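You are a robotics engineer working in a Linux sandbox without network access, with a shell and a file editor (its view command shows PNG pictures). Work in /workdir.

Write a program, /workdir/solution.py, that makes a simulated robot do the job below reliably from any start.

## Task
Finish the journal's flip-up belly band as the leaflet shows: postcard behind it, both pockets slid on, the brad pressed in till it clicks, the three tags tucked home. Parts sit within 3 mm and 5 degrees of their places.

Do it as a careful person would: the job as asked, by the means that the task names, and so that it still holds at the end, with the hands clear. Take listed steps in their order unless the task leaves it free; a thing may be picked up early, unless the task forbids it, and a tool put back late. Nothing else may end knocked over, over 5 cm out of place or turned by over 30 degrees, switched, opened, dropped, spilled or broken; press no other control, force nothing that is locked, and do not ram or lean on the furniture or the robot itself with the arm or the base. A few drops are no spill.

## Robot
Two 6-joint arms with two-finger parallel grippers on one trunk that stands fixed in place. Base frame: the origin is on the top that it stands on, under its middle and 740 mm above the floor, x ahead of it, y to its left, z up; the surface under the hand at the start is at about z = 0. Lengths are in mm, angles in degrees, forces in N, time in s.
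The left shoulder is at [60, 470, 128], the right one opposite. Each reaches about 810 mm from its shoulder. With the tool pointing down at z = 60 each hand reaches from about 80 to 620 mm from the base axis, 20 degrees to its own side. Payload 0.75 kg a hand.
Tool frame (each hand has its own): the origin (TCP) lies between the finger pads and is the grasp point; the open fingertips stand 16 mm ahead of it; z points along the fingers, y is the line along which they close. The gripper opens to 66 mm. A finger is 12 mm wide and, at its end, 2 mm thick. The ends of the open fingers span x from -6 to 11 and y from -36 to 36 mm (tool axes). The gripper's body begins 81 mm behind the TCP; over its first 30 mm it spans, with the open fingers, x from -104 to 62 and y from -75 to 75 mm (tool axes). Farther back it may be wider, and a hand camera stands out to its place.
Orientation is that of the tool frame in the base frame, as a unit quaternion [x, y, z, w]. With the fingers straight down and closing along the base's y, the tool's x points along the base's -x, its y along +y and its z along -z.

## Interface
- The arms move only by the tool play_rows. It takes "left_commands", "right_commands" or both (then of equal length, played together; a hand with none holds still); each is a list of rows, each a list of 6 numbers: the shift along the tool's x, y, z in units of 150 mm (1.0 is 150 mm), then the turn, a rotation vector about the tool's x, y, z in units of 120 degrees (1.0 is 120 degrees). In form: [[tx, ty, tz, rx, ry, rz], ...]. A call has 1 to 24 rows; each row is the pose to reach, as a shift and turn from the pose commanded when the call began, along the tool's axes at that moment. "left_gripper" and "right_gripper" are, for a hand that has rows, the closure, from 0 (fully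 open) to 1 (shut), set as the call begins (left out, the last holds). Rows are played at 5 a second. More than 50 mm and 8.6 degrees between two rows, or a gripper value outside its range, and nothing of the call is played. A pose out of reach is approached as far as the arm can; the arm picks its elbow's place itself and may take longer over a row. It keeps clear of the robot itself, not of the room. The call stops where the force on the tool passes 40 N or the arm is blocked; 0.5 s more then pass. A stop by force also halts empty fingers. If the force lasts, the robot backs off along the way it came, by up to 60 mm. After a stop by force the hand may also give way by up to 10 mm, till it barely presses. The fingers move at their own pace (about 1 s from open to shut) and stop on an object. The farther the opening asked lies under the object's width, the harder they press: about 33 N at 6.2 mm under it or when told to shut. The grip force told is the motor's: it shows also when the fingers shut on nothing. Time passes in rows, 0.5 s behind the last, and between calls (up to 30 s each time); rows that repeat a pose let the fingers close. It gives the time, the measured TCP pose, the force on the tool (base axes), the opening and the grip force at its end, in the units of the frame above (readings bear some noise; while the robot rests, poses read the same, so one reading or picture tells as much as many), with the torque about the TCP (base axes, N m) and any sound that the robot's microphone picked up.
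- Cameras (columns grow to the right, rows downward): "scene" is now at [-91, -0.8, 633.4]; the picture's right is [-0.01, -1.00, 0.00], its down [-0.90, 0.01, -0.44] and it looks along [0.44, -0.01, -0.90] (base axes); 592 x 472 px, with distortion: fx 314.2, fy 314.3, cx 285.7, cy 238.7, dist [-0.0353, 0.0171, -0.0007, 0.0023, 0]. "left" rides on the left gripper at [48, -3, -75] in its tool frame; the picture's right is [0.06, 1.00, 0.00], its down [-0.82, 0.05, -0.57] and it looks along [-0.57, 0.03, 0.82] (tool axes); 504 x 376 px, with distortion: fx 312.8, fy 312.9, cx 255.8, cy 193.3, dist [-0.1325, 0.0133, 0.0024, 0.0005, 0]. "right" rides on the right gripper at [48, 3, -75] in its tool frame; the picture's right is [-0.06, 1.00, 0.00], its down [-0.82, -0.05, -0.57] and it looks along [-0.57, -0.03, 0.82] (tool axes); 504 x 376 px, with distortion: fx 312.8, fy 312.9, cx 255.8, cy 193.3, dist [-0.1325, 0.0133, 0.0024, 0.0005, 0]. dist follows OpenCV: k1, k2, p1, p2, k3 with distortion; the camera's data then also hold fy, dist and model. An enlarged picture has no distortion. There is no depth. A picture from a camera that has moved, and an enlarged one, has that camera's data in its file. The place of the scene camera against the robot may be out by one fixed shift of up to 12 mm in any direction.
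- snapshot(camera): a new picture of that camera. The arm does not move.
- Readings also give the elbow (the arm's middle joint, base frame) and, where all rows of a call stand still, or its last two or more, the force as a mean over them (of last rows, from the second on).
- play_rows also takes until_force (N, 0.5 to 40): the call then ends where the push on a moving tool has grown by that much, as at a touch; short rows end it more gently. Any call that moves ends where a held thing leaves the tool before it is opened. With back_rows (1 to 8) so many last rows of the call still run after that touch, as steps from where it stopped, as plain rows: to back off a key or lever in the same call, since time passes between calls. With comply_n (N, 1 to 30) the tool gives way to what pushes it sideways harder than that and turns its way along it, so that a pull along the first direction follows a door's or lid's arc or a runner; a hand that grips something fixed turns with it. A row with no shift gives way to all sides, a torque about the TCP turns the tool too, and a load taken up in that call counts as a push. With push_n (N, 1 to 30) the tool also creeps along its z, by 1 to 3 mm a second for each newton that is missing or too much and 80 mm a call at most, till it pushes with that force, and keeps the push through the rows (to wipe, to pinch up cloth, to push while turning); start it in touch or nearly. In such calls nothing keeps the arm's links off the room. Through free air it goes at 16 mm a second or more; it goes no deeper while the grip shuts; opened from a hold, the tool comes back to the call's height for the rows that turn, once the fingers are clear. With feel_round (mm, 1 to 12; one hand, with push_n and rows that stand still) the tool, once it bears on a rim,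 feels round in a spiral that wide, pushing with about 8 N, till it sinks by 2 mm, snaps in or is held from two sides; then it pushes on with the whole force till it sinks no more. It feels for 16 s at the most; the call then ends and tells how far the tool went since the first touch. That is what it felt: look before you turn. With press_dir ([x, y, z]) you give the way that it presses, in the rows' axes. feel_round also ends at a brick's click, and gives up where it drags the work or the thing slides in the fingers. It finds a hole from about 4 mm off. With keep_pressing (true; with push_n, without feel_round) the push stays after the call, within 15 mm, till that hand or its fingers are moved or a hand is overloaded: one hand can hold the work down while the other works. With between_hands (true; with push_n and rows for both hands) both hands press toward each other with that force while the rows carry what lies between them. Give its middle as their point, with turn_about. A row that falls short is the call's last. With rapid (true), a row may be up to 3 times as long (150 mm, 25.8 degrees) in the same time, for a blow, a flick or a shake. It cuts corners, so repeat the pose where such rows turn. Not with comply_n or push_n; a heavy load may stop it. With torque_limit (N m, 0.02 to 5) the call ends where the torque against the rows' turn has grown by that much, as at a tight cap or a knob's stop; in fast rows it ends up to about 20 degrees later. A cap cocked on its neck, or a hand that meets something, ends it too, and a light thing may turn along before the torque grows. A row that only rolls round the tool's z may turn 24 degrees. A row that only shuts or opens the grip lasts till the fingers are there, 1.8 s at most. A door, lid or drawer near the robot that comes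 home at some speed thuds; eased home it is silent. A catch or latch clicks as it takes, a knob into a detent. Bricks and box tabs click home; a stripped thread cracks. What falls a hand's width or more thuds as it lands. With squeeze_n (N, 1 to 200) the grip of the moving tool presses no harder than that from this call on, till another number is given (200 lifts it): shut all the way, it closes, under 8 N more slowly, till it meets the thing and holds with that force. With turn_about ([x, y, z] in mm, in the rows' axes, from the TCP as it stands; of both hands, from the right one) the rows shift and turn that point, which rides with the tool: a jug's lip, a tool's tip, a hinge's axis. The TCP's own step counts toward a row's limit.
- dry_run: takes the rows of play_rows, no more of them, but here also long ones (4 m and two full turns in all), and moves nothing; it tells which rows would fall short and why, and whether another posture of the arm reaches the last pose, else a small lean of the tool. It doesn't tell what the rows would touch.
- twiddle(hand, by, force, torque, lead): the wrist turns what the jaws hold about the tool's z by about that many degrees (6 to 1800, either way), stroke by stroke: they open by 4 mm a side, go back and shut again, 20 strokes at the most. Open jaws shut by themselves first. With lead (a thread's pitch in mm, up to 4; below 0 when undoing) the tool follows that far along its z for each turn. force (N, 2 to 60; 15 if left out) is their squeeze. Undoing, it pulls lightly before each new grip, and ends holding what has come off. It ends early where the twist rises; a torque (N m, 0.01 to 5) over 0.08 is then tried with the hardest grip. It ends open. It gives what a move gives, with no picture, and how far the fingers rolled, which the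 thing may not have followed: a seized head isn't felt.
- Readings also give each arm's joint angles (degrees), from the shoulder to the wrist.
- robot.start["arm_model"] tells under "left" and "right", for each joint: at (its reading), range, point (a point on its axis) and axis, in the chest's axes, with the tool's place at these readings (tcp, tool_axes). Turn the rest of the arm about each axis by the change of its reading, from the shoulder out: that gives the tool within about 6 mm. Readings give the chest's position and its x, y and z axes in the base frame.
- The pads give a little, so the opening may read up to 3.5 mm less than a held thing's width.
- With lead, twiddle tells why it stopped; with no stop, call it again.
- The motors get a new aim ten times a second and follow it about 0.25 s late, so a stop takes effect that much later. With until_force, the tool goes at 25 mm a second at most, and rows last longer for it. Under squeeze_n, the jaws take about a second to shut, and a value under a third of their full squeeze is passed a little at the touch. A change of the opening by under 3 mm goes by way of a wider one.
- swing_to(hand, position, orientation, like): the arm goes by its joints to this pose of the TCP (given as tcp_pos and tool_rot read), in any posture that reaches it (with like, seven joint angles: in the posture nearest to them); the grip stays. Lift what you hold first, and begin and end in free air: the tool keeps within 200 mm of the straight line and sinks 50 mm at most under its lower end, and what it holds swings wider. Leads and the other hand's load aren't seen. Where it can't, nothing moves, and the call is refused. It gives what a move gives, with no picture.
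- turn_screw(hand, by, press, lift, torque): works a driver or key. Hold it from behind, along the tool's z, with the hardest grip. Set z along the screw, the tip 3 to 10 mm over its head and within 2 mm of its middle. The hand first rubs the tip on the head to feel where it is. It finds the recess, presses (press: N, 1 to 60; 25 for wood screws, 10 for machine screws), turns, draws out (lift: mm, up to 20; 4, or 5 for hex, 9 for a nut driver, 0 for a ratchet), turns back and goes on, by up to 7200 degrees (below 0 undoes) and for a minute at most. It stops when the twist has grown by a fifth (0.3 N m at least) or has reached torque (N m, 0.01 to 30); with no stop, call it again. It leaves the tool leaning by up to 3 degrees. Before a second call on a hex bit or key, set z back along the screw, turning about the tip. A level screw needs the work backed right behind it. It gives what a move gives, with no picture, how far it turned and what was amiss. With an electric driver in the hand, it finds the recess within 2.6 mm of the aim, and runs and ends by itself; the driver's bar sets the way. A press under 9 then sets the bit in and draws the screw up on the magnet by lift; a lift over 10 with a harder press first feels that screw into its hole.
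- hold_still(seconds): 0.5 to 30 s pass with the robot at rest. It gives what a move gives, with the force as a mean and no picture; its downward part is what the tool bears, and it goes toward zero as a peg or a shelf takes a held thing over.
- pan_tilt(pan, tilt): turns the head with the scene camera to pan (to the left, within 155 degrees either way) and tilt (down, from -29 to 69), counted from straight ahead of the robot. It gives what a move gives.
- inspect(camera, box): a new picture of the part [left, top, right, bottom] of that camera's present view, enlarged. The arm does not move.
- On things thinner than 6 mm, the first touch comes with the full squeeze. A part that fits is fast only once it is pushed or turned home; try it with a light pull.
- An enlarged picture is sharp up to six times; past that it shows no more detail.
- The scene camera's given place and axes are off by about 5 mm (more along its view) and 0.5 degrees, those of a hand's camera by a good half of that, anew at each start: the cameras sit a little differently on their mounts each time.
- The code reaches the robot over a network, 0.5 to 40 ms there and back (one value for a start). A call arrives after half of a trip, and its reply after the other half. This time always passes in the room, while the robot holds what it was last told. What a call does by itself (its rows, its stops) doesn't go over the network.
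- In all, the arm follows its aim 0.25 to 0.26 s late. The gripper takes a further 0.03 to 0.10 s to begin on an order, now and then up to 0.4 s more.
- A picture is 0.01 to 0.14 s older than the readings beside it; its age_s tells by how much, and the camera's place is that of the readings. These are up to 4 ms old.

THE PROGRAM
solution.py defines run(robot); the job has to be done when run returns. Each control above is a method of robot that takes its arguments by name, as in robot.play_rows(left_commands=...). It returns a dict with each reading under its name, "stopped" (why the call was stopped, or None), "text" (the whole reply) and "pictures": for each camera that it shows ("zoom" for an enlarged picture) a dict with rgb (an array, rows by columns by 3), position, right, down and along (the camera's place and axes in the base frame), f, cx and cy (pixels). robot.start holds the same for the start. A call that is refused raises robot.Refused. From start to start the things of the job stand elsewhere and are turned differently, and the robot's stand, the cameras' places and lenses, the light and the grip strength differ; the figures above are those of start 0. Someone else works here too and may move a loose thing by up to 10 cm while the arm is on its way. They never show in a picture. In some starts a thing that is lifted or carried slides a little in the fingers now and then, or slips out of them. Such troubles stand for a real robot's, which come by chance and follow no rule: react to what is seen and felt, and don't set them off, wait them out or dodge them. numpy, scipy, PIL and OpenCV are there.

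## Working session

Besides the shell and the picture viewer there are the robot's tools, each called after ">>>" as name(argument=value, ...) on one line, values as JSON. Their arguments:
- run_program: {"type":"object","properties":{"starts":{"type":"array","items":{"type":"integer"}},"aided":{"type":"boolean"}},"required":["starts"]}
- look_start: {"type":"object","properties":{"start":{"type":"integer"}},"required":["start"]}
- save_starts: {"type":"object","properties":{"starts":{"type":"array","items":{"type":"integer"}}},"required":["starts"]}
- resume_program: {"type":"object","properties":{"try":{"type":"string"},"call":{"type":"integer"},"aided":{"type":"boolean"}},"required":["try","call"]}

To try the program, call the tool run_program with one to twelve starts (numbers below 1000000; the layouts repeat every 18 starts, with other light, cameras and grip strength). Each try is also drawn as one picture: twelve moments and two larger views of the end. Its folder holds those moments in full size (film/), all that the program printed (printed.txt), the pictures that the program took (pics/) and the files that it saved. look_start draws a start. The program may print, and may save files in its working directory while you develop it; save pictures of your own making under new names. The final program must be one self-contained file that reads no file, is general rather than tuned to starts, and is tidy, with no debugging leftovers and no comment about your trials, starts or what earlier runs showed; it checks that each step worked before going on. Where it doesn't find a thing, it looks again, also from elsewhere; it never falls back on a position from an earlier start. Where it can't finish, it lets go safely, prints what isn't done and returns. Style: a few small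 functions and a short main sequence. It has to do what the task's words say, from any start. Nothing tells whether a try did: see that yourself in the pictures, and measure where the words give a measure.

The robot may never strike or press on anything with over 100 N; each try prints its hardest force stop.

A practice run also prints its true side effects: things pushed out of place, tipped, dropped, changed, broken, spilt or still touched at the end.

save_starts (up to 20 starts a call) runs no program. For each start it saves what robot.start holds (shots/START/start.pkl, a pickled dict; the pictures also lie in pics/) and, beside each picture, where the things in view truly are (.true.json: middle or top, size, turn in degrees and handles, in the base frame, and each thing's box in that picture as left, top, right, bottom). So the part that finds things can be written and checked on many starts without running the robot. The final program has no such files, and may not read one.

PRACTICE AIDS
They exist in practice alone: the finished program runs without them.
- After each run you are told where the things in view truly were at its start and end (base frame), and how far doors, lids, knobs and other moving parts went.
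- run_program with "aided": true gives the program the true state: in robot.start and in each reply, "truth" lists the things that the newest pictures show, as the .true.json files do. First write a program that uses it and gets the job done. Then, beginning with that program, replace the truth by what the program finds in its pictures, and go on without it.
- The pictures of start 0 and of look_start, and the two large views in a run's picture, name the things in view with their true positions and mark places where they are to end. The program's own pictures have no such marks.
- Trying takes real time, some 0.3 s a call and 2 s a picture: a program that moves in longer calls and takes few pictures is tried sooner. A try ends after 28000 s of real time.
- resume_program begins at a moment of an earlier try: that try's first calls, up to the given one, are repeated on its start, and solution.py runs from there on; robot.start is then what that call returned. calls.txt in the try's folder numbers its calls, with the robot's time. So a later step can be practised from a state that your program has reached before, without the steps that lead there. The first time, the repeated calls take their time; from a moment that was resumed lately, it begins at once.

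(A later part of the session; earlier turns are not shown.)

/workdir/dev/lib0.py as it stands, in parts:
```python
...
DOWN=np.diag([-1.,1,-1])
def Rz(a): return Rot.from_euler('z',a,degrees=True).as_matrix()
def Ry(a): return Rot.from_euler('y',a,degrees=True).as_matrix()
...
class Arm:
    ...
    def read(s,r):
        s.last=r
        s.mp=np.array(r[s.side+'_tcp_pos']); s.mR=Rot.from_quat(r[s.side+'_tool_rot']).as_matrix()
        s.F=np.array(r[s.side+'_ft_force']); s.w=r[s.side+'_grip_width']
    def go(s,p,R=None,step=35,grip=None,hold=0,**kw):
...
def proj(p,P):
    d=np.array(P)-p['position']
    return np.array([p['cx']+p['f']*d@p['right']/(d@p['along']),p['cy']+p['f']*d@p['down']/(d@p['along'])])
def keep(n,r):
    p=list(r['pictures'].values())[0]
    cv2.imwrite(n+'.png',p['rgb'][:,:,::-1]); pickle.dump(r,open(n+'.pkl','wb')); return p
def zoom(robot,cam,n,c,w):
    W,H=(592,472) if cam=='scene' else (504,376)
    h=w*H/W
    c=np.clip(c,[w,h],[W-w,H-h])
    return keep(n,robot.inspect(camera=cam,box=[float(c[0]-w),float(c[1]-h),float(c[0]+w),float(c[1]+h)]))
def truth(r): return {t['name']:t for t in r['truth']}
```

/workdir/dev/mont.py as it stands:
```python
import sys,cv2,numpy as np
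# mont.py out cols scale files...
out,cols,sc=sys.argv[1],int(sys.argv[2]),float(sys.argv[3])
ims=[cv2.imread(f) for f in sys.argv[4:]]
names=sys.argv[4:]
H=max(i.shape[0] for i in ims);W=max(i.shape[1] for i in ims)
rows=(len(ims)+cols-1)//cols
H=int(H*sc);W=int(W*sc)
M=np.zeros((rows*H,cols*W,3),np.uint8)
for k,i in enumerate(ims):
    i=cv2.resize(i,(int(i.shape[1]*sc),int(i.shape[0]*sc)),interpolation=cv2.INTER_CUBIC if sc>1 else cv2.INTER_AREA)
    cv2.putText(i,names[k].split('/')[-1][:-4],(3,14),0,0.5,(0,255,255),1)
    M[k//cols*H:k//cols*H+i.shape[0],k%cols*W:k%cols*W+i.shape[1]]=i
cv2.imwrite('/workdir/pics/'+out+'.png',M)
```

```bash
cd /workdir/runs; mkdir -p ../surv; for s in $(seq 0 17); do d=$(ls -d 00[45]_start$s); for n in s leaf brad jour board; do cp $d/$n.png ../surv/$n$s.png; cp $d/$n.pkl ../surv/$n$s.pkl; done; done; cd ../surv; python3 ../dev/mont.py a 6 0.5 $(for s in $(seq 0 17); do echo leaf$s.png; done); python3 ../dev/mont.py b 4 0.75 brad{3,7,9,10,14,16,0,1}.png
```

```text
(no output)
```

View /workdir/pics/a.png

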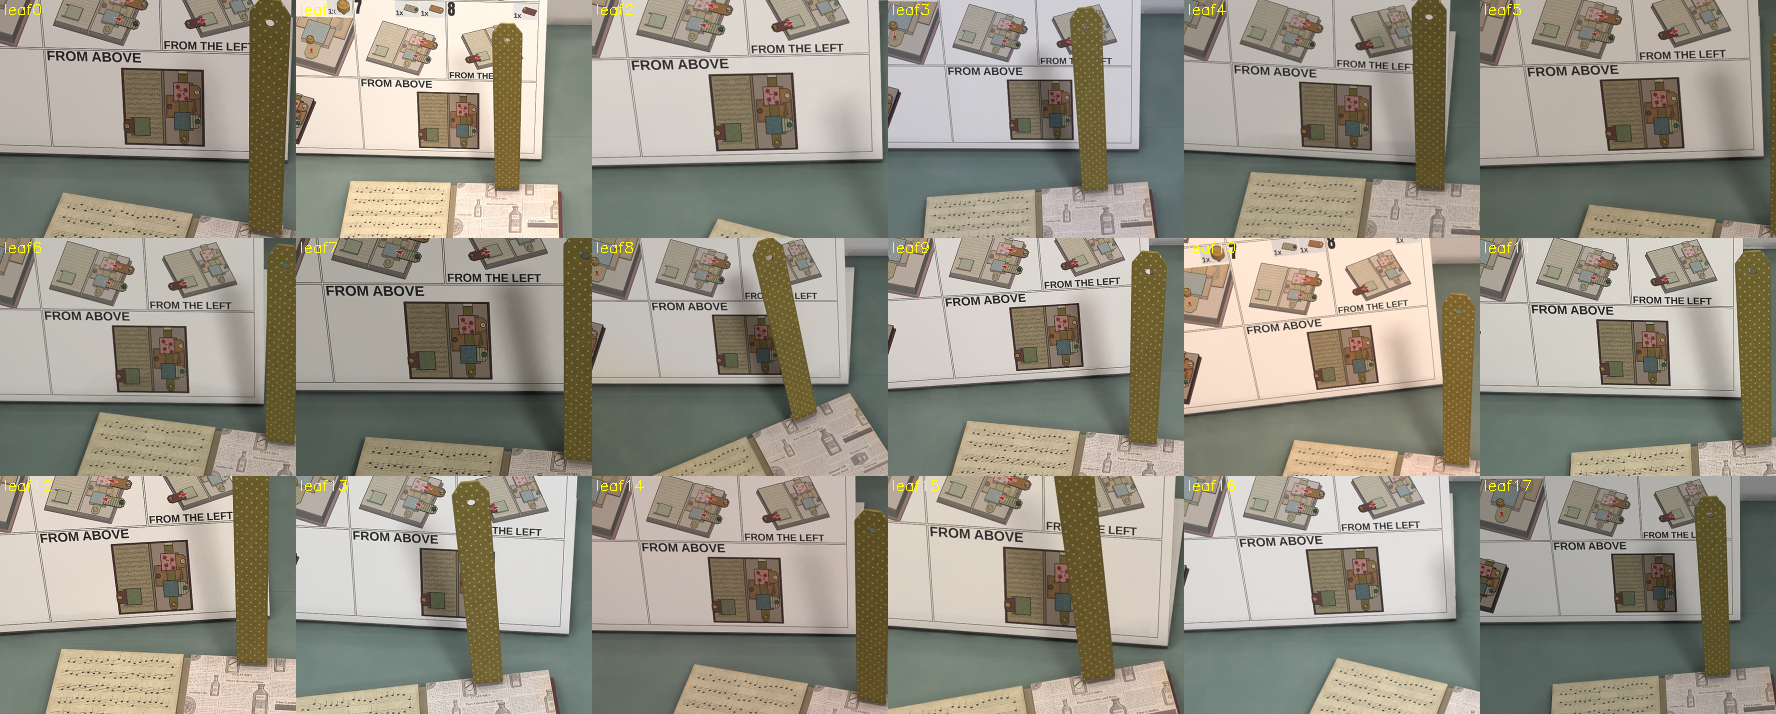

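View /workdir/pics/b.png

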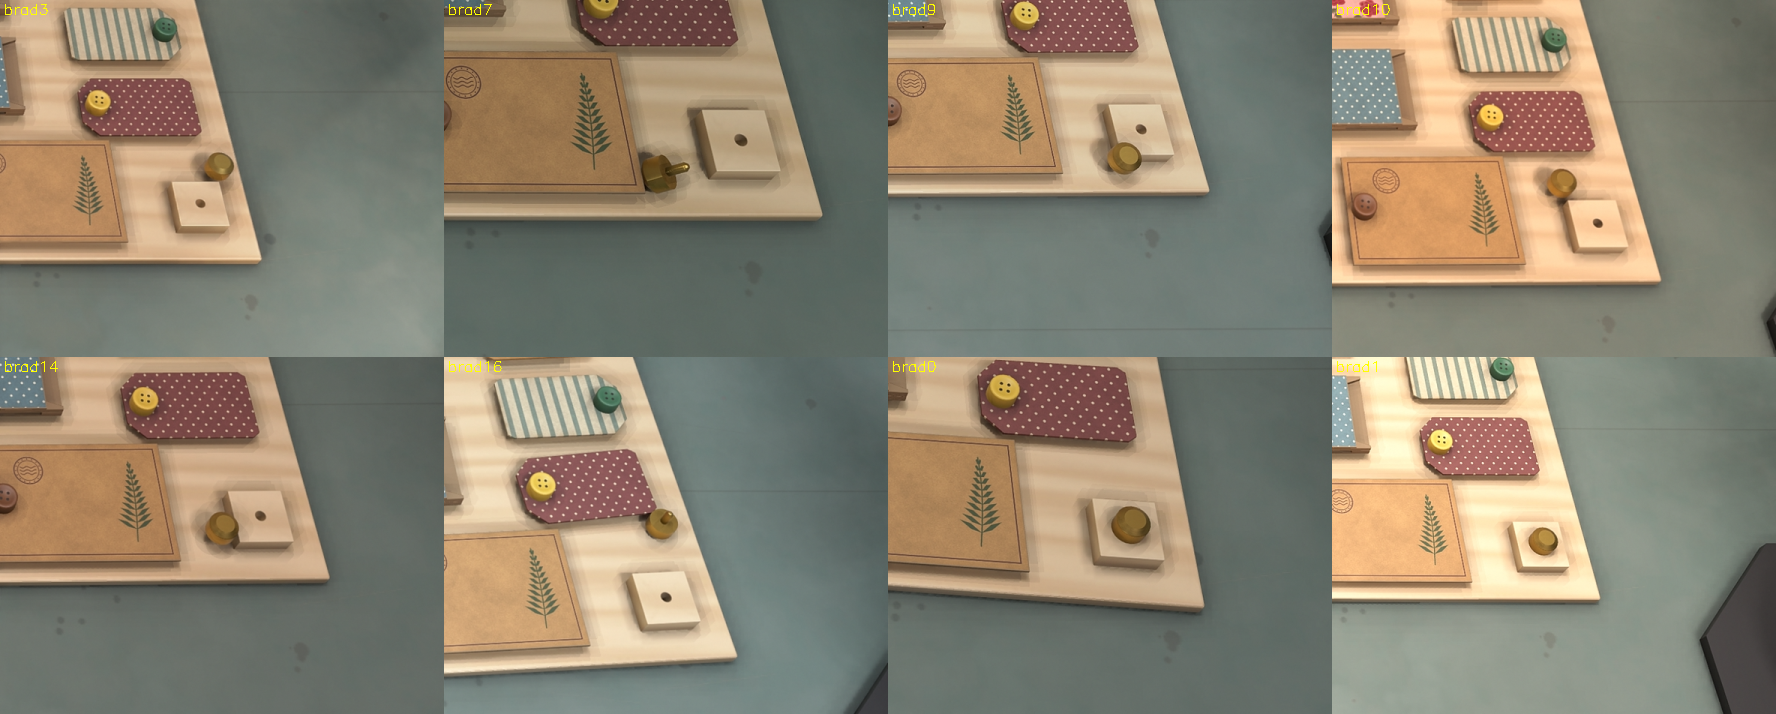

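```bash
cd /workdir/dev; cat > e3.py <<'E'
def run(robot):
    T=truth(robot.start)
    L,R=Arm(robot,'left'),Arm(robot,'right')
    L.go(L.p*[1,1,0]+[0,0,300],DOWN); L.go([200,420,300])
    R.go([230,-200,150],DOWN); R.go([230,20,150]); R.go([230,20,70],hold=2)
    log=[]
    def rec(tag,pic=False):
        log.append((tag,R.p.copy(),R.R.copy(),R.mp.copy(),R.mR.copy(),R.last['right_joint angles'],R.F.copy(),R.last['time']))
        if pic: keep(f'p{len(log)-1}',robot.snapshot(camera='right'))
    rec('0',True)
    for i in range(3):
        R.read(robot.hold_still(seconds=1)); rec('h')
    for ax in range(3):
        for sgn in [1]*8+[-1]*16+[1]*8:
            R.go(R.p+sgn*np.eye(3)[ax]*1.0); rec(f'{ax} {sgn}',len(log)%4==0)
    for i in range(3):
        R.read(robot.hold_still(seconds=2)); rec('h')
    pickle.dump(log,open('log.pkl','wb'))
E
cat lib0.py e3.py > ../solution.py
```

```text
(no output)
```

>>> run_program(starts=[1], aided=true)

```text
start 1: the program ran to its end; ended at 92 s after 132 calls; force stops 0; side effects: none; picture: runs/006_start1/film.png
truly, at the start (base frame, mm): open journal middle [245.0, 65.0, 14.0], turned -91.0 degrees; fern postcard middle [168.0, -175.0, 20.0], turned -90.0 degrees; rose pocket middle [330.0, -145.0, 20.0], turned -90.0 degrees; blue pocket middle [250.0, -145.0, 20.0], turned -90.0 degrees; kraft button tag middle [344.0, -250.0, 20.0], turned -90.0 degrees; striped button tag middle [286.0, -250.0, 20.0], turned -90.0 degrees; dotted button tag middle [228.0, -250.0, 20.0], turned -90.0 degrees; brass brad middle [157.0, -275.0, 20.0], turned -90.0 degrees; belly band middle [361.0, 4.0, 132.0], turned to 97.0 degrees (shut 0.0, open 150.0); belly band leaflet middle [507.0, 172.0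, 133.0], turned -91.0 degrees; ephemera board middle [250.0, -205.0, 10.0], turned -90.0 degrees
truly, at the end (base frame, mm): open journal middle [245.0, 65.0, 14.0], turned -91.0 degrees; fern postcard middle [168.0, -175.0, 20.0], turned -90.0 degrees; rose pocket middle [330.0, -145.0, 20.0], turned -90.0 degrees; blue pocket middle [250.0, -145.0, 20.0], turned -90.0 degrees; kraft button tag middle [344.0, -250.0, 20.0], turned -90.0 degrees; striped button tag middle [286.0, -250.0, 20.0], turned -90.0 degrees; dotted button tag middle [228.0, -250.0, 20.0], turned -90.0 degrees; brass brad middle [157.0, -275.0, 20.0], turned -90.0 degrees; belly band middle [361.0, 4.0, 132.0], turned to 97.0 degrees (shut 0.0, open 150.0); ephemera board middle [250.0, -205.0, 10.0], turned -90.0 degrees; pink toddler t-shirt middle [288.0, 556.0, 23.0]; belly band leaflet middle [507.0, 172.0, 133.0], turned -91.0 degrees; folded toddler t-shirt middle [19.0, 760.0, 36.0], turned -89.0 degrees
truly, parts that move: belly band turns from 0 (shut) to 150 (open) degrees: 97 at the start, 97 to 97 on the way, 97 at the end
```

```bash
cd /workdir/runs/006_start1; python3 -c "
import pickle,numpy as np
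from scipy.spatial.transform import Rotation as Rot
np.set_printoptions(precision=1,suppress=True,linewidth=200)
log=pickle.load(open('log.pkl','rb'))
for i,(t,p,R,mp,mR,j,F,tm) in enumerate(log):
    if i<44 or i%2==0: print(i,t,p-[230,20,70],mp-[230,20,70],Rot.from_matrix(mR@R.T).as_rotvec(degrees=True),np.array(j)[[0,1,3,4,5,6]],F)
"
```

```text
0 0 [ 0.  0. -0.] [1.9 0.7 5.4] [ 0.1 -0.3 -0. ] [70.8 36.2 65.3 -0.3 78.3 70.9] [-0.3  1.1  1.9]
1 h [ 0.  0. -0.] [1.7 0.2 4.8] [-0.  -0.3 -0. ] [70.8 36.2 65.4 -0.3 78.3 70.9] [0.6 0.1 2. ]
2 h [ 0.  0. -0.] [1.6 0.  4.3] [-0.1 -0.5 -0. ] [70.8 36.3 65.4 -0.3 78.3 70.9] [0.8 0.3 1.4]
3 h [ 0.  0. -0.] [1.8 0.  3.9] [-0.1 -0.3 -0. ] [70.8 36.3 65.4 -0.3 78.3 70.9] [ 1.2 -0.5  1.3]
4 0 1 [ 1.  0. -0.] [1.7 0.1 2.1] [-0.3 -0.3 -0. ] [70.8 36.5 65.5 -0.3 78.3 70.9] [-0.9 -3.9  0.7]
5 0 1 [ 2.  0. -0.] [1.9 0.1 1.9] [-0.3 -0.3 -0. ] [70.8 36.5 65.4 -0.3 78.3 70.9] [ 1.  -0.7  0.8]
6 0 1 [ 3.  0. -0.] [ 2.9 -0.4  2. ] [-0.3 -0.3 -0.2] [70.7 36.5 65.5 -0.3 78.2 70.9] [-1.3 -2.5  0.3]
7 0 1 [ 4.  0. -0.] [ 3.8 -1.   0.1] [-0.5 -0.2 -0.2] [70.6 36.7 65.4 -0.3 78.2 70.8] [-1.6 -5.6  0.2]
8 0 1 [ 5.  0. -0.] [ 4.4 -0.8  0.4] [-0.3 -0.2 -0.2] [70.5 36.7 65.4 -0.3 78.2 70.7] [-2.2 -4.8  0.7]
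9 0 1 [ 6.  0. -0.] [ 5.2 -1.   0.2] [-0.3 -0.3 -0.2] [70.4 36.7 65.4 -0.3 78.2 70.7] [-2.7 -4.9 -0.1]
10 0 1 [ 7.  0. -0.] [ 6.7 -1.4 -0.6] [-0.5 -0.2 -0.2] [70.2 36.9 65.3 -0.3 78.2 70.5] [-2.2 -5.1 -0.5]
11 0 1 [ 8.  0. -0.] [ 7.1 -1.4 -0.6] [-0.5 -0.2 -0.2] [70.2 36.9 65.2 -0.3 78.2 70.4] [-2.2 -5.3 -1.3]
12 0 -1 [ 7.  0. -0.] [ 7.6 -1.3 -0.6] [-0.3 -0.3 -0.2] [70.2 36.9 65.2 -0.3 78.2 70.4] [-2.2 -5.9 -1. ]
13 0 -1 [ 6.  0. -0.] [ 7.7 -1.2 -0.6] [-0.3 -0.3 -0.2] [70.2 37.  65.1 -0.3 78.2 70.4] [-0.5 -2.6  1.1]
14 0 -1 [ 5.  0. -0.] [ 7.7 -1.1 -0.6] [-0.3 -0.3 -0.2] [70.2 37.  65.1 -0.4 78.2 70.4] [-0.4 -3.4  0. ]
15 0 -1 [ 4.  0. -0.] [ 7.5 -1.  -0.7] [-0.3 -0.3 -0.2] [70.2 37.  65.1 -0.4 78.2 70.4] [-0.3 -0.9  0.2]
16 0 -1 [ 3.  0. -0.] [ 6.3 -0.8 -0.9] [-0.3 -0.3 -0.1] [70.3 37.  65.1 -0.4 78.2 70.5] [1.3 0.1 1.4]
17 0 -1 [ 2.  0. -0.] [ 5.3 -0.3 -1. ] [-0.5 -0.3 -0.1] [70.4 37.  65.1 -0.4 78.2 70.6] [ 0.9 -0.8  0.7]
18 0 -1 [ 1.  0. -0.] [ 4.8 -0.5 -1.6] [-0.6 -0.2 -0.1] [70.5 37.  65.2 -0.4 78.2 70.7] [0.5 0.8 1.4]
19 0 -1 [ 0.  0. -0.] [ 3.5 -0.5 -2.8] [-0.6 -0.2 -0.1] [70.6 37.  65.5 -0.4 78.  70.8] [1.  1.9 0.9]
20 0 -1 [-1.  0. -0.] [ 2.5 -0.5 -3.1] [-0.6 -0.2 -0.1] [70.7 37.  65.5 -0.4 78.  70.9] [0.7 0.1 0.6]
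21 0 -1 [-2.  0. -0.] [ 1.3 -0.6 -3.8] [-0.8 -0.2 -0.1] [70.8 37.  65.7 -0.4 78.  71. ] [1.6 2.8 0.9]
22 0 -1 [-3.  0. -0.] [ 0.1 -0.3 -4.3] [-0.8 -0.2 -0.1] [71.  37.  65.7 -0.4 78.  71.2] [0.9 1.9 1.2]
23 0 -1 [-4.  0. -0.] [-1.4  0.1 -4.3] [-0.8 -0.2 -0.1] [71.2 37.  65.7 -0.4 78.  71.3] [0.2 2.9 2.2]
24 0 -1 [-5.  0. -0.] [-2.4 -0.6 -5.8] [-1.  -0.1 -0.1] [71.2 37.  66.1 -0.4 77.8 71.4] [2.  3.2 1.6]
25 0 -1 [-6.  0. -0.] [-2.6 -0.7 -6. ] [-1.  -0.1 -0.1] [71.3 37.  66.1 -0.4 77.8 71.4] [1.8 4.1 0.4]
26 0 -1 [-7.  0. -0.] [-3.9 -0.4 -6.1] [-1.  -0.1 -0.1] [71.4 37.  66.1 -0.4 77.8 71.6] [0.8 3.5 1.2]
27 0 -1 [-8.  0. -0.] [-4.9 -1.3 -8.2] [-1.1  0.  -0.1] [71.5 37.  66.5 -0.4 77.7 71.7] [2.2 4.4 0.3]
28 0 1 [-7.  0. -0.] [-5.  -1.4 -8.2] [-1.3  0.  -0.1] [71.5 37.  66.6 -0.4 77.6 71.7] [1.4 3.6 1. ]
29 0 1 [-6.  0. -0.] [-5.1 -1.4 -8.2] [-1.3  0.  -0.1] [71.5 37.  66.6 -0.4 77.6 71.7] [ 1.   1.2 -0.3]
30 0 1 [-5.  0. -0.] [-5.  -1.4 -8.2] [-1.1  0.  -0.1] [71.5 37.  66.6 -0.4 77.6 71.7] [-0.1 -0.1 -0.3]
31 0 1 [-4.  0. -0.] [-4.9 -1.4 -8.1] [-1.1  0.  -0.1] [71.5 37.  66.6 -0.4 77.6 71.7] [-1.3 -2.5 -1.4]
32 0 1 [-3.  0. -0.] [-3.7 -1.2 -7.3] [-1.1 -0.1 -0.2] [71.4 37.  66.4 -0.4 77.6 71.6] [-2.3 -2.2 -1.1]
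33 0 1 [-2.  0. -0.] [-2.5 -1.4 -7.1] [-1.1 -0.1 -0.2] [71.2 37.  66.4 -0.4 77.6 71.5] [-0.7 -1.3  0.6]
34 0 1 [-1.  0. -0.] [-1.  -1.9 -7.1] [-1.  -0.1 -0.2] [71.1 37.  66.4 -0.4 77.6 71.3] [-1.1 -3.9 -1.3]
35 0 1 [ 0.  0. -0.] [-0.7 -1.5 -6.6] [-1.  -0.1 -0.2] [71.  37.  66.2 -0.4 77.7 71.2] [-1.6 -3.9 -0.8]
36 1 1 [ 0.  1. -0.] [-0.3 -0.5 -4.8] [-0.8 -0.2 -0.2] [71.  37.  65.9 -0.4 77.7 71.2] [-1.5 -3.7 -0.2]
37 1 1 [ 0.  2. -0.] [ 0.5  0.8 -2.5] [-0.5 -0.3 -0.2] [71.  37.  65.5 -0.4 77.9 71.2] [-2.1 -5.1 -1. ]
38 1 1 [ 0.  3. -0.] [ 0.6  0.9 -2.1] [-0.5 -0.3 -0.2] [71.  37.  65.4 -0.4 78.  71.2] [-2.1 -5.6 -0.7]
39 1 1 [ 0.  4. -0.] [ 1.2  2.3 -0.7] [-0.2 -0.3 -0.2] [71.  37.1 64.9 -0.4 78.2 71.2] [-1.7 -7.3 -0.8]
40 1 1 [ 0.  5. -0.] [ 1.6  3.7 -0.3] [-0.2 -0.3 -0.2] [71.  37.4 64.3 -0.4 78.5 71.2] [-2.1 -6.6 -0.4]
41 1 1 [ 0.  6. -0.] [1.7 4.5 0. ] [-0.2 -0.3 -0.2] [71.  37.6 63.9 -0.4 78.7 71.2] [-1.9 -6.3  0.2]
42 1 1 [ 0.  7. -0.] [1.9 5.1 0.3] [-0.2 -0.3 -0.2] [71.  37.7 63.6 -0.4 78.9 71.2] [-2.1 -6.4 -1. ]
43 1 1 [ 0.  8. -0.] [ 2.2  6.1 -0.3] [-0.2 -0.3 -0.2] [71.  38.  63.2 -0.4 79.  71.2] [-2.3 -6.8 -1. ]
44 1 -1 [ 0.  7. -0.] [ 2.3  6.4 -0.1] [-0.2 -0.3 -0.2] [71.  38.  63.1 -0.4 79.1 71.2] [-0.6 -2.   0.1]
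46 1 -1 [ 0.  5. -0.] [ 1.8  5.1 -1.7] [-0.6 -0.3 -0.2] [71.  38.  63.4 -0.4 79.  71.2] [1.1 2.4 0.8]
48 1 -1 [ 0.  3. -0.] [ 1.1  3.1 -5.3] [-0.9 -0.2 -0.1] [71.  38.1 64.1 -0.4 78.7 71.2] [2.  3.  0.9]
50 1 -1 [ 0.  1. -0.] [ 0.4  0.8 -9.6] [-1.4  0.  -0.1] [71.  38.  64.9 -0.4 78.3 71.2] [2.  5.2 1.1]
52 1 -1 [ 0. -1. -0.] [ -0.1  -0.8 -12.5] [-1.6  0.1 -0.2] [71.  38.  65.5 -0.4 78.  71.2] [0.6 5.5 0.5]
54 1 -1 [ 0. -3. -0.] [  0.1  -4.1 -16.7] [-2.1  0.2 -0.2] [70.9 38.  66.5 -0.4 77.6 71.1] [ 2.1  6.6 -0.2]
56 1 -1 [ 0. -5. -0.] [ -0.7  -6.5 -18. ] [-2.3  0.3 -0.2] [70.9 37.7 67.3 -0.4 77.3 71.1] [ 1.8  6.4 -0.1]
58 1 -1 [ 0. -7. -0.] [ -0.6  -8.6 -18.2] [-2.3  0.3 -0.2] [70.8 37.3 68.1 -0.4 77.  71. ] [1.8 7.5 0. ]
60 1 1 [ 0. -7. -0.] [  0.3  -9.8 -18.3] [-2.3  0.3 -0.2] [70.6 37.1 68.5 -0.4 76.7 70.9] [ 1.7  5.2 -0.7]
62 1 1 [ 0. -5. -0.] [  0.7  -8.9 -17. ] [-2.1  0.2 -0.2] [70.6 37.  68.3 -0.4 76.7 70.9] [-0.3 -2.6 -3.1]
64 1 1 [ 0. -3. -0.] [  1.5  -6.1 -12.1] [-1.6  0.1 -0.2] [70.6 37.  67.4 -0.4 77.2 70.9] [-1.  -3.3 -1.9]
66 1 1 [ 0. -1. -0.] [ 2.5 -3.4 -7.6] [-1.1 -0.1 -0.2] [70.7 37.  66.5 -0.4 77.5 70.9] [-1.5 -4.8 -1.1]
68 2 1 [0. 0. 1.] [ 2.3 -2.  -6. ] [-0.9 -0.2 -0.1] [70.7 37.  66.2 -0.4 77.7 70.9] [-1.  -3.9 -1.1]
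70 2 1 [0. 0. 3.] [ 2.4 -2.3 -4.7] [-1.  -0.1 -0.1] [70.7 37.  65.9 -0.4 78.1 70.9] [-2.4 -3.3 -0.9]
72 2 1 [0. 0. 5.] [ 2.1 -2.4 -4. ] [-1.1 -0.1 -0.1] [70.7 37.  65.8 -0.4 78.3 70.9] [-1.1 -3.8 -0.8]
74 2 1 [0. 0. 7.] [ 2.2 -2.4 -1.6] [-1.1 -0.1 -0.1] [70.7 37.  65.3 -0.4 78.9 70.9] [-1.8 -3.9 -1.3]
76 2 -1 [0. 0. 7.] [ 2.1 -2.3 -1.3] [-1.1 -0.1 -0.1] [70.7 36.9 65.3 -0.4 78.9 70.9] [-0.6 -1.1 -0.4]
78 2 -1 [0. 0. 5.] [ 2.  -2.2 -1.1] [-1.1 -0.1 -0.1] [70.8 36.9 65.2 -0.4 78.9 70.9] [-0.1 -0.2 -0.1]
80 2 -1 [0. 0. 3.] [ 2.3 -1.  -1.1] [-0.9 -0.2 -0.1] [70.8 36.9 65.3 -0.4 78.6 70.9] [ 1.3  0.1 -0.2]
82 2 -1 [0. 0. 1.] [ 2.5 -0.5 -1.3] [-0.7 -0.2 -0.1] [70.8 37.  65.3 -0.4 78.4 70.9] [0.2 0.3 0.8]
84 2 -1 [ 0.  0. -1.] [ 2.6 -0.1 -2.4] [-0.5 -0.3 -0.1] [70.8 37.  65.5 -0.4 78.  70.9] [1.  1.8 2.2]
86 2 -1 [ 0.  0. -3.] [ 2.5  0.4 -3.3] [-0.3 -0.3 -0.1] [70.8 37.  65.6 -0.4 77.7 70.9] [1.3 2.  0.9]
88 2 -1 [ 0.  0. -5.] [ 2.2 -0.6 -6.6] [-0.5 -0.3 -0. ] [70.8 37.  66.2 -0.4 77.2 70.9] [0.3 1.8 2. ]
90 2 -1 [ 0.  0. -7.] [ 2.1 -0.6 -7. ] [-0.5 -0.3 -0. ] [70.8 37.  66.3 -0.4 77.1 70.9] [0.7 1.9 0.7]
92 2 1 [ 0.  0. -7.] [ 2.1 -0.1 -7.4] [-0.3 -0.5 -0. ] [70.8 37.  66.3 -0.4 76.9 70.9] [0.5 1.2 0.6]
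94 2 1 [ 0.  0. -5.] [ 2.  -0.3 -7.6] [-0.3 -0.3 -0. ] [70.8 37.  66.4 -0.4 76.9 70.9] [ 0.8 -0.8  0.2]
96 2 1 [ 0.  0. -3.] [ 1.7 -0.9 -7.8] [-0.6 -0.3 -0. ] [70.8 37.1 66.3 -0.4 77.1 70.9] [-1.3 -1.3  0.4]
98 2 1 [ 0.  0. -1.] [ 1.5 -2.  -7.5] [-0.9 -0.2 -0. ] [70.8 37.1 66.3 -0.4 77.5 70.9] [-3.4 -3.9 -1.3]
100 h [ 0.  0. -0.] [ 1.4 -1.2 -5.4] [-0.8 -0.2 -0. ] [70.8 37.1 65.9 -0.4 77.8 70.9] [-1.3 -3.  -0.7]
102 h [ 0.  0. -0.] [ 1.9 -0.4 -4.9] [-0.8 -0.2 -0. ] [70.8 37.1 65.7 -0.4 77.8 70.9] [-0.1 -2.7 -0.1]
```

```bash
cd /workdir/dev; cat >> lib0.py <<'E'
def view_pose(tgt,yaw,pitch,dist):
    Rt=Rz(yaw)@Ry(-pitch)@DOWN
    along=Rt@np.array([-.57,0,.82])
    return np.array(tgt)-along*dist-Rt@np.array([48,3,-75]),Rt
E
cat > e4.py <<'E'
def run(robot):
    T=truth(robot.start)
    L,R=Arm(robot,'left'),Arm(robot,'right')
    L.go(L.p*[1,1,0]+[0,0,300],DOWN); L.go([200,420,300])
    robot.pan_tilt(pan=0,tilt=58)
    piv=np.array(T['belly band']['pivot'])
    R.go([400,-100,300],DOWN,grip=1); R.go([410,4,300]); R.go([410,4,200])
    def arc(a,r=170): return piv+[-r*np.cos(np.radians(a)),0,r*np.sin(np.radians(a))+16]
    def band(n):
        r=robot.snapshot(camera='scene'); print(n,truth(r).get('belly band'),R.mp)
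    prev=105
    for a in [80,60,40,20,10]:
        for b in np.arange(prev,a-1,-5): R.go(arc(b))
        band(a)
        R.go(arc(a+15),hold=5); band('back'); prev=a+10
    R.go(arc(10)); R.go(arc(3),until_force=8); band(3); R.go(arc(25),grip=0); band('end')
    R.go([200,-50,150])
    for n,tgt,yaw,pitch,dist in [('tip_a',[150,7,28],80,35,150),('hinge_a',[345,4,28],80,35,170),('tip_top',[160,7,28],0,-25,150),('hinge_top',[340,4,28],0,-10,150)]:
        pos,Rt=view_pose(tgt,yaw,pitch,dist)
        R.go(R.p*[1,1,0]+[0,0,150]); R.go(pos*[1,1,0]+[0,0,150],Rt); R.go(pos,Rt,hold=2)
        p=keep(n,robot.snapshot(camera='right'))
        zoom(robot,'right',n+'z',proj(p,tgt),70)
    R.go(R.p*[1,1,0]+[0,0,200]); R.go([250,-250,250],DOWN)
    for n,tgt,yaw,pitch,dist in [('green_a',[185,150,28],-80,35,150),('green_top',[185,140,28],0,-25,170)]:
        pos,Rt=view_pose(tgt,yaw,pitch,dist)
        L.go(L.p*[1,1,0]+[0,0,150]); L.go(pos*[1,1,0]+[0,0,150],Rt); L.go(pos,Rt,hold=2)
        p=keep(n,robot.snapshot(camera='left'))
        zoom(robot,'left',n+'z',proj(p,tgt),90)
E
cat lib0.py e4.py > ../solution.py
```

```text
(no output)
```

>>> run_program(starts=[1], aided=true)

```text
start 1: the program ran to its end; ended at 83 s after 91 calls; force stops 1, the hardest at 49 N; side effects: none; picture: runs/007_start1/film.png
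truly, at the start (base frame, mm): open journal middle [245.0, 65.0, 14.0], turned -91.0 degrees; fern postcard middle [168.0, -175.0, 20.0], turned -90.0 degrees; rose pocket middle [330.0, -145.0, 20.0], turned -90.0 degrees; blue pocket middle [250.0, -145.0, 20.0], turned -90.0 degrees; kraft button tag middle [344.0, -250.0, 20.0], turned -90.0 degrees; striped button tag middle [286.0, -250.0, 20.0], turned -90.0 degrees; dotted button tag middle [228.0, -250.0, 20.0], turned -90.0 degrees; brass brad middle [157.0, -275.0, 20.0], turned -90.0 degrees; belly band middle [361.0, 4.0, 132.0], turned to 97.0 degrees (shut 0.0, open 150.0); belly band leaflet middle [507.0, 172.0, 133.0], turned -91.0 degrees; ephemera board middle [250.0, -205.0, 10.0], turned -90.0 degrees
truly, at the end (base frame, mm): open journal middle [245.0, 65.0, 14.0], turned -91.0 degrees; fern postcard middle [168.0, -175.0, 20.0], turned -90.0 degrees; rose pocket middle [330.0, -145.0, 20.0], turned -90.0 degrees; blue pocket middle [250.0, -145.0, 20.0], turned -90.0 degrees; kraft button tag middle [344.0, -250.0, 20.0], turned -90.0 degrees; striped button tag middle [286.0, -250.0, 20.0], turned -90.0 degrees; dotted button tag middle [228.0, -250.0, 20.0], turned -90.0 degrees; brass brad middle [157.0, -275.0, 20.0], turned -90.0 degrees; belly band middle [361.0, 4.0, 132.0], turned to 97.0 degrees (shut 0.0, open 150.0); ephemera board middle [250.0, -205.0, 10.0], turned -90.0 degrees; belly band leaflet middle [507.0, 172.0, 133.0], turned -91.0 degrees; pink toddler t-shirt middle [288.0, 556.0, 23.0]
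truly, parts that move: belly band turns from 0 (shut) to 150 (open) degrees: 97 at the start, 97 to 97 on the way, 97 at the end
80 {'name': 'belly band', 'centre': [361.0, 4.0, 132.0], 'moves': 'turns', 'axis': [0.01, 1.0, 0.0], 'pivot': [349.0, 4.0, 28.0], 'now': 97.0, 'shut_open': [0.0, 150.0]} [ 300.9 -116.5  197.9]
back {'name': 'belly band', 'centre': [361.0, 4.0, 132.0], 'moves': 'turns', 'axis': [0.01, 1.0, 0.0], 'pivot': [349.0, 4.0, 28.0], 'now': 97.0, 'shut_open': [0.0, 150.0]} [ 340.9 -118.6  211.5]
60 {'name': 'belly band', 'centre': [361.0, 4.0, 132.0], 'moves': 'turns', 'axis': [0.01, 1.0, 0.0], 'pivot': [349.0, 4.0, 28.0], 'now': 97.0, 'shut_open': [0.0, 150.0]} [ 244.8 -117.   179.4]
back {'name': 'belly band', 'centre': [361.0, 4.0, 132.0], 'moves': 'turns', 'axis': [0.01, 1.0, 0.0], 'pivot': [349.0, 4.0, 28.0], 'now': 97.0, 'shut_open': [0.0, 150.0]} [ 281.6 -119.2  206.4]
40 {'name': 'belly band', 'centre': [361.0, 4.0, 132.0], 'moves': 'turns', 'axis': [0.01, 1.0, 0.0], 'pivot': [349.0, 4.0, 28.0], 'now': 97.0, 'shut_open': [0.0, 150.0]} [ 199.5 -117.6  142.1]
back {'name': 'belly band', 'centre': [361.0, 4.0, 132.0], 'moves': 'turns', 'axis': [0.01, 1.0, 0.0], 'pivot': [349.0, 4.0, 28.0], 'now': 97.0, 'shut_open': [0.0, 150.0]} [ 228.6 -119.3  175.6]
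20 {'name': 'belly band', 'centre': [361.0, 4.0, 132.0], 'moves': 'turns', 'axis': [0.01, 1.0, 0.0], 'pivot': [349.0, 4.0, 28.0], 'now': 97.0, 'shut_open': [0.0, 150.0]} [ 170.2 -118.   100.3]
back {'name': 'belly band', 'centre': [361.0, 4.0, 132.0], 'moves': 'turns', 'axis': [0.01, 1.0, 0.0], 'pivot': [349.0, 4.0, 28.0], 'now': 97.0, 'shut_open': [0.0, 150.0]} [ 188.  -119.1  127.7]
10 {'name': 'belly band', 'centre': [361.0, 4.0, 132.0], 'moves': 'turns', 'axis': [0.01, 1.0, 0.0], 'pivot': [349.0, 4.0, 28.0], 'now': 97.0, 'shut_open': [0.0, 150.0]} [ 163.  -116.9   74.2]
back {'name': 'belly band', 'centre': [361.0, 4.0, 132.0], 'moves': 'turns', 'axis': [0.01, 1.0, 0.0], 'pivot': [349.0, 4.0, 28.0], 'now': 97.0, 'shut_open': [0.0, 150.0]} [ 173.6 -120.1  100.8]
3 {'name': 'belly band', 'centre': [361.0, 4.0, 132.0], 'moves': 'turns', 'axis': [0.01, 1.0, 0.0], 'pivot': [349.0, 4.0, 28.0], 'now': 97.0, 'shut_open': [0.0, 150.0]} [ 160.7 -117.2   54.4]
end {'name': 'belly band', 'centre': [361.0, 4.0, 132.0], 'moves': 'turns', 'axis': [0.01, 1.0, 0.0], 'pivot': [349.0, 4.0, 28.0], 'now': 97.0, 'shut_open': [0.0, 150.0]} [ 173.9 -121.7  100. ]
STOP stopped in row 5 (left hand): the force on the tool passed its limit at 49 N (the readings are from after the stop); the commanded pose is now the measured one
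```

```bash
cd /workdir/runs/007_start1; python3 ../../dev/mont.py a 4 0.95 tip_a.png tip_az.png hinge_a.png hinge_az.png tip_top.png tip_topz.png hinge_top.png hinge_topz.png green_a.png green_az.png green_top.png green_topz.png
```

```text
(no output)
```

View /workdir/pics/a.png

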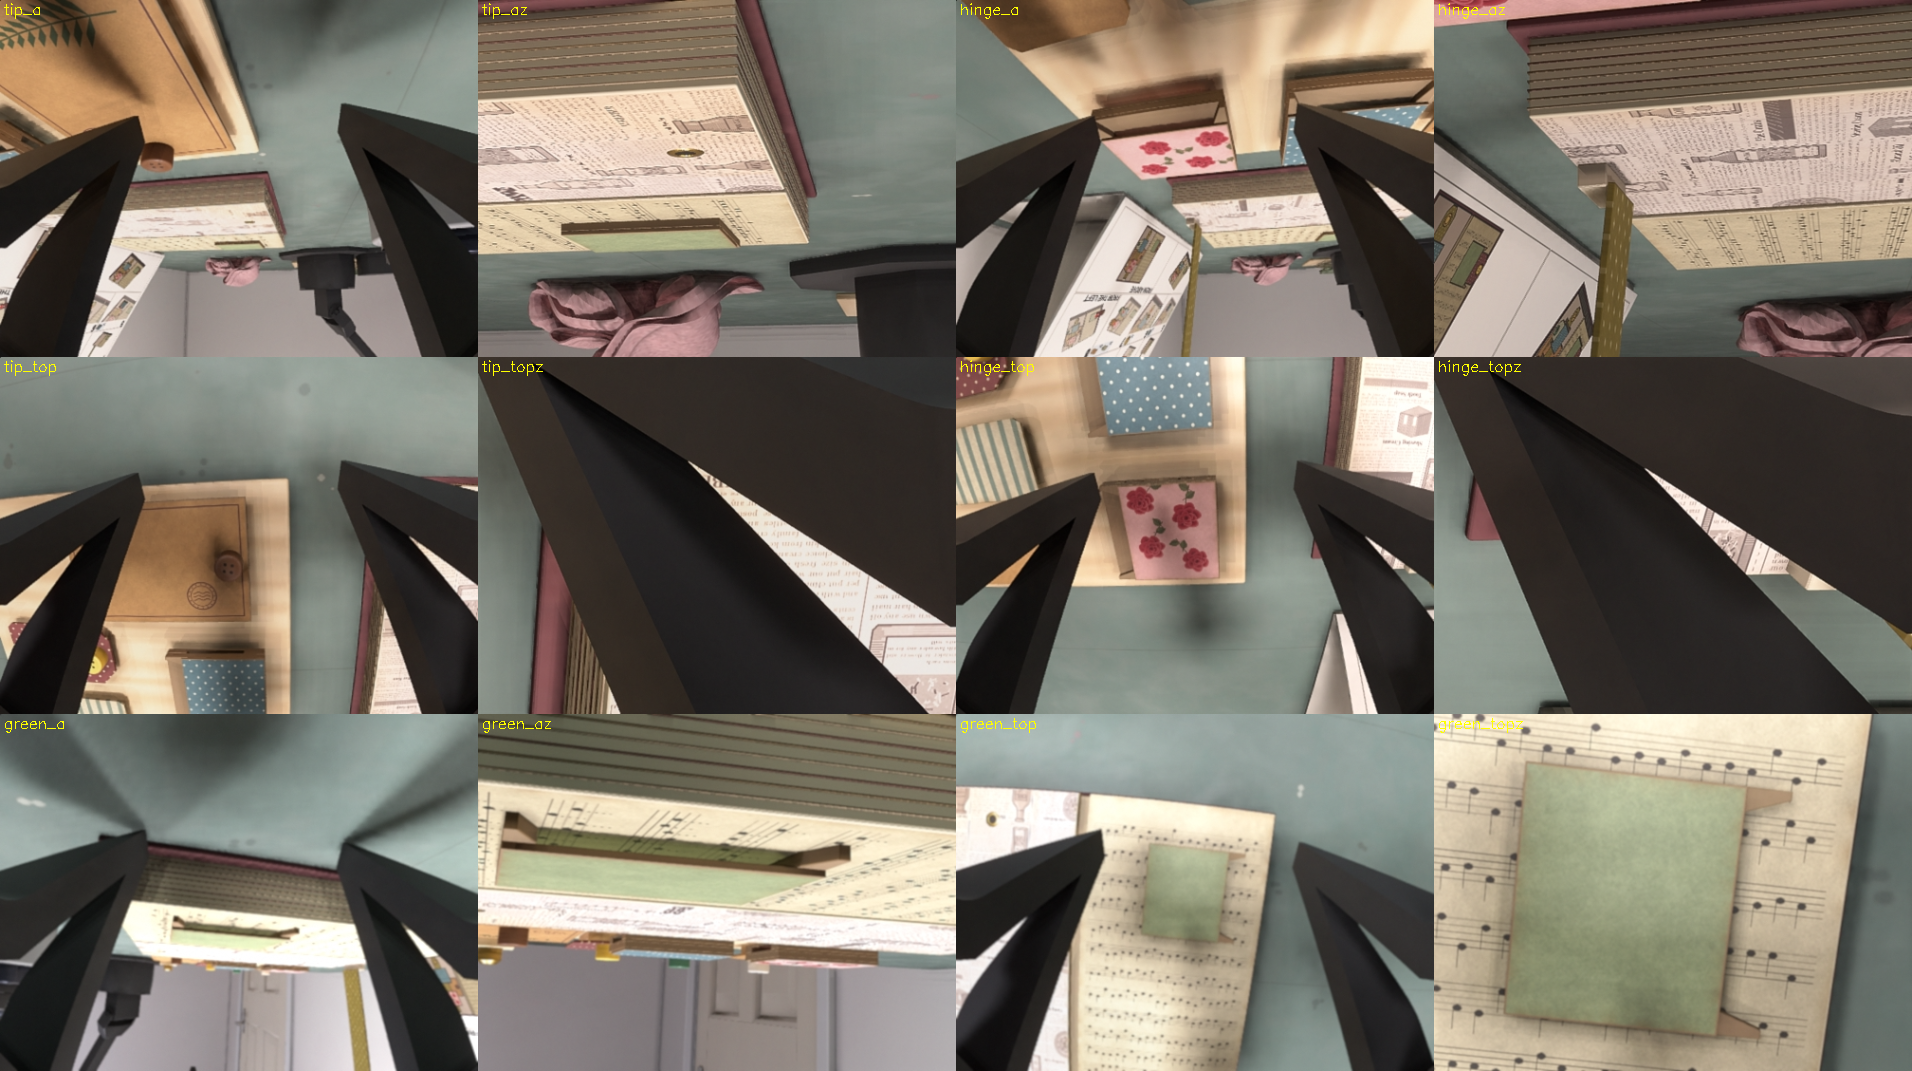

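```bash
cd /workdir/dev; cat > kin.py <<'E'
import numpy as np
from scipy.spatial.transform import Rotation as Rot
def rot(v): return Rot.from_rotvec(v).as_matrix()
def pose(p=(0,0,0),R=np.eye(3)):
    T=np.eye(4); T[:3,:3]=R; T[:3,3]=p; return T
class Chain:
    def __init__(s,start,side):
        m=start['arm_model'][side]; j=[0,1,3,4,5,6]; c=np.array(start['chest position'])
        s.at=np.radians(m['at'])[j]; s.pt=np.array(m['point'])[j]+c; s.ax=np.array(m['axis'])[j]
        s.ax/=np.linalg.norm(s.ax,axis=1)[:,None]
        s.rng=np.radians(m['range'])[j]
        s.T0=pose(m['tcp']+c,Rot.from_matrix(np.array(m['tool_axes']).T).as_matrix())
    def fk(s,q,jac=False):
        T=np.eye(4); A=[];P=[]
        for a,p,d in zip(s.ax,s.pt,q-s.at):
            A.append(T[:3,:3]@a); P.append(T[:3,:3]@p+T[:3,3])
            R=rot(a*d); T=T@pose(p-R@p,R)
        T=T@s.T0
        if not jac: return T
        return T,np.vstack([np.cross(A,T[:3,3]-P).T,np.array(A).T])
    def ik(s,T,q):
        for i in range(30):
            F,J=s.fk(q,True)
            e=np.r_[T[:3,3]-F[:3,3],Rot.from_matrix(T[:3,:3]@F[:3,:3].T).as_rotvec()]
            d=np.linalg.solve(J,e); q=q+d*min(1,.3/max(1e-9,abs(d).max()))
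            if abs(d).max()<1e-7: break
        return q
E
python3 -c "
import pickle
from kin import *
np.set_printoptions(precision=3,suppress=True,linewidth=200)
st=pickle.load(open('../shots/1/start.pkl','rb'))
C=Chain(st,'right')
print(C.T0, st['right_tool_rot'], Rot.from_quat(st['right_tool_rot']).as_matrix(), st['right_tcp_pos'])
log=pickle.load(open('../runs/006_start1/log.pkl','rb'))
for i,(t,p,R,mp,mR,j,F,tm) in enumerate(log[:66]):
    q=np.radians(j)[[0,1,3,4,5,6]]
    qm=C.ik(pose(mp,mR),q); qc=C.ik(pose(p,R),q)
    if i%20==0: print('   fkerr',C.fk(q)[:3,3]-mp, np.degrees(q-qm))
    if i>20: print(i,t,np.degrees(qm)[:5],np.degrees(qc-qm))
"
```

```text
[[  -1.      -0.003   -0.007  306.   ]
 [  -0.003    1.      -0.003 -284.9  ]
 [   0.008   -0.003   -1.     286.4  ]
 [   0.       0.       0.       1.   ]] [-0.002, 1.0, -0.002, -0.004] [[-1.    -0.004 -0.008]
 [-0.004  1.    -0.004]
 [ 0.008 -0.004 -1.   ]] [306.2, -284.6, 286.5]
   fkerr [ 0.197 -0.092 -0.028] [-0.003 -0.003  0.011 -0.055 -0.008  0.087]
   fkerr [0.555 0.072 0.193] [-0.042  0.058 -0.14  -0.034  0.096  0.004]
21 0 -1 [70.892 37.038 65.609 -0.441 78.057] [ 0.182 -0.838  0.74   0.489 -0.585 -0.037]
22 0 -1 [71.028 37.039 65.705 -0.44  77.961] [ 0.151 -0.912  0.772  0.488 -0.545 -0.068]
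23 0 -1 [71.198 37.015 65.748 -0.437 77.944] [ 0.086 -0.959  0.855  0.486 -0.582 -0.134]
24 0 -1 [71.264 37.07  65.946 -0.401 77.945] [ 0.125 -1.085  0.783  0.449 -0.638 -0.088]
25 0 -1 [71.281 37.045 66.03  -0.401 77.886] [ 0.212 -1.13   0.823  0.449 -0.633 -0.   ]
26 0 -1 [71.428 37.021 66.093 -0.398 77.849] [ 0.172 -1.176  0.884  0.446 -0.65  -0.041]
27 0 -1 [71.473 36.984 66.572 -0.324 77.551] [ 0.232 -1.209  0.527  0.372 -0.406  0.033]
28 0 1 [71.494 37.04  66.474 -0.36  77.702] [ 0.106 -1.196  0.503  0.408 -0.504 -0.101]
29 0 1 [71.504 37.033 66.486 -0.36  77.697] [-0.01  -1.119  0.367  0.408 -0.444 -0.216]
30 0 1 [71.48  36.956 66.622 -0.324 77.529] [-0.091 -0.971  0.106  0.372 -0.223 -0.289]
31 0 1 [71.469 36.957 66.6   -0.324 77.55 ] [-0.185 -0.901  0.004  0.372 -0.189 -0.384]
32 0 1 [71.392 37.014 66.342 -0.435 77.715] [-0.213 -0.886  0.135  0.483 -0.299 -0.55 ]
33 0 1 [71.26  37.047 66.244 -0.437 77.779] [-0.185 -0.847  0.105  0.486 -0.307 -0.522]
34 0 1 [71.072 36.965 66.389 -0.404 77.607] [-0.102 -0.693 -0.168  0.452 -0.079 -0.432]
35 0 1 [71.055 37.044 66.149 -0.404 77.767] [-0.189 -0.699 -0.057  0.452 -0.183 -0.518]
36 1 1 [71.062 36.993 65.885 -0.439 77.828] [-0.16  -0.436 -0.168  0.487 -0.081 -0.495]
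37 1 1 [71.024 36.927 65.549 -0.436 77.867] [-0.087 -0.157 -0.211  0.484  0.046 -0.419]
38 1 1 [71.017 36.936 65.455 -0.436 77.952] [-0.044  0.048 -0.498  0.484  0.127 -0.376]
39 1 1 [70.977 37.04  64.996 -0.36  78.09 ] [ 0.033  0.16  -0.421  0.408  0.156 -0.281]
   fkerr [-0.021 -0.071 -0.115] [ 0.015  0.048 -0.062 -0.04   0.088 -0.048]
40 1 1 [70.985 37.352 64.362 -0.36  78.412] [ 0.06   0.064 -0.173  0.408  0.004 -0.252]
41 1 1 [71.003 37.52  64.006 -0.36  78.601] [ 0.077  0.115 -0.205  0.407 -0.015 -0.233]
42 1 1 [71.004 37.652 63.712 -0.359 78.763] [ 0.112  0.202 -0.303  0.407 -0.005 -0.197]
43 1 1 [71.009 37.922 63.347 -0.359 78.858] [ 0.142  0.153 -0.332  0.407  0.074 -0.166]
44 1 -1 [71.009 37.986 63.193 -0.359 78.948] [ 0.107 -0.132  0.216  0.407 -0.189 -0.201]
45 1 -1 [71.043 38.018 63.273 -0.434 79.053] [ 0.037 -0.384  0.527  0.482 -0.467 -0.285]
46 1 -1 [71.057 38.001 63.479 -0.472 78.972] [-0.012 -0.585  0.71   0.52  -0.556 -0.343]
47 1 -1 [71.067 38.079 63.692 -0.437 78.935] [-0.058 -0.88   0.883  0.485 -0.689 -0.383]
48 1 -1 [71.059 37.978 64.226 -0.476 78.61 ] [-0.086 -0.994  0.732  0.524 -0.532 -0.308]
49 1 -1 [71.042 38.033 64.482 -0.441 78.553] [-0.104 -1.263  0.856  0.489 -0.64  -0.321]
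50 1 -1 [71.024 38.054 64.937 -0.407 78.331] [-0.122 -1.497  0.78   0.455 -0.583 -0.335]
51 1 -1 [71.009 38.047 65.503 -0.373 78.025] [-0.144 -1.702  0.589  0.421 -0.441 -0.352]
52 1 -1 [71.005 38.032 65.55  -0.372 77.994] [-0.176 -1.897  0.914  0.42  -0.572 -0.499]
53 1 -1 [70.935 38.062 65.855 -0.339 77.912] [-0.143 -2.137  0.98   0.387 -0.651 -0.459]
54 1 -1 [70.882 37.954 66.528 -0.418 77.564] [-0.126 -2.237  0.675  0.466 -0.463 -0.464]
55 1 -1 [70.881 37.989 66.826 -0.383 77.484] [-0.162 -2.48   0.743  0.431 -0.541 -0.493]
56 1 -1 [70.866 37.67  67.301 -0.384 77.329] [-0.183 -2.367  0.631  0.432 -0.543 -0.516]
57 1 -1 [70.785 37.576 67.588 -0.388 77.135] [-0.139 -2.479  0.706  0.436 -0.505 -0.474]
58 1 -1 [70.779 37.258 68.078 -0.388 76.962] [-0.17  -2.365  0.574  0.436 -0.487 -0.507]
59 1 -1 [70.687 37.162 68.33  -0.392 76.806] [-0.116 -2.473  0.679  0.44  -0.484 -0.454]
   fkerr [ 0.329 -0.225 -0.597] [-0.041  0.016  0.091 -0.006 -0.104 -0.03 ]
60 1 1 [70.641 37.084 68.409 -0.394 76.804] [-0.032 -2.192  0.243  0.442 -0.328 -0.371]
61 1 1 [70.62  37.018 68.485 -0.357 76.686] [ 0.026 -1.921 -0.192  0.405 -0.056 -0.304]
62 1 1 [70.645 37.026 68.249 -0.428 76.768] [ 0.038 -1.724 -0.317  0.476  0.018 -0.309]
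63 1 1 [70.608 37.003 67.811 -0.351 77.013] [ 0.112 -1.494 -0.242  0.399 -0.07  -0.213]
64 1 1 [70.648 37.018 67.286 -0.383 77.269] [ 0.109 -1.302 -0.083  0.431 -0.168 -0.221]
65 1 1 [70.652 36.981 66.896 -0.416 77.443] [ 0.141 -1.056 -0.061  0.464 -0.182 -0.195]
```

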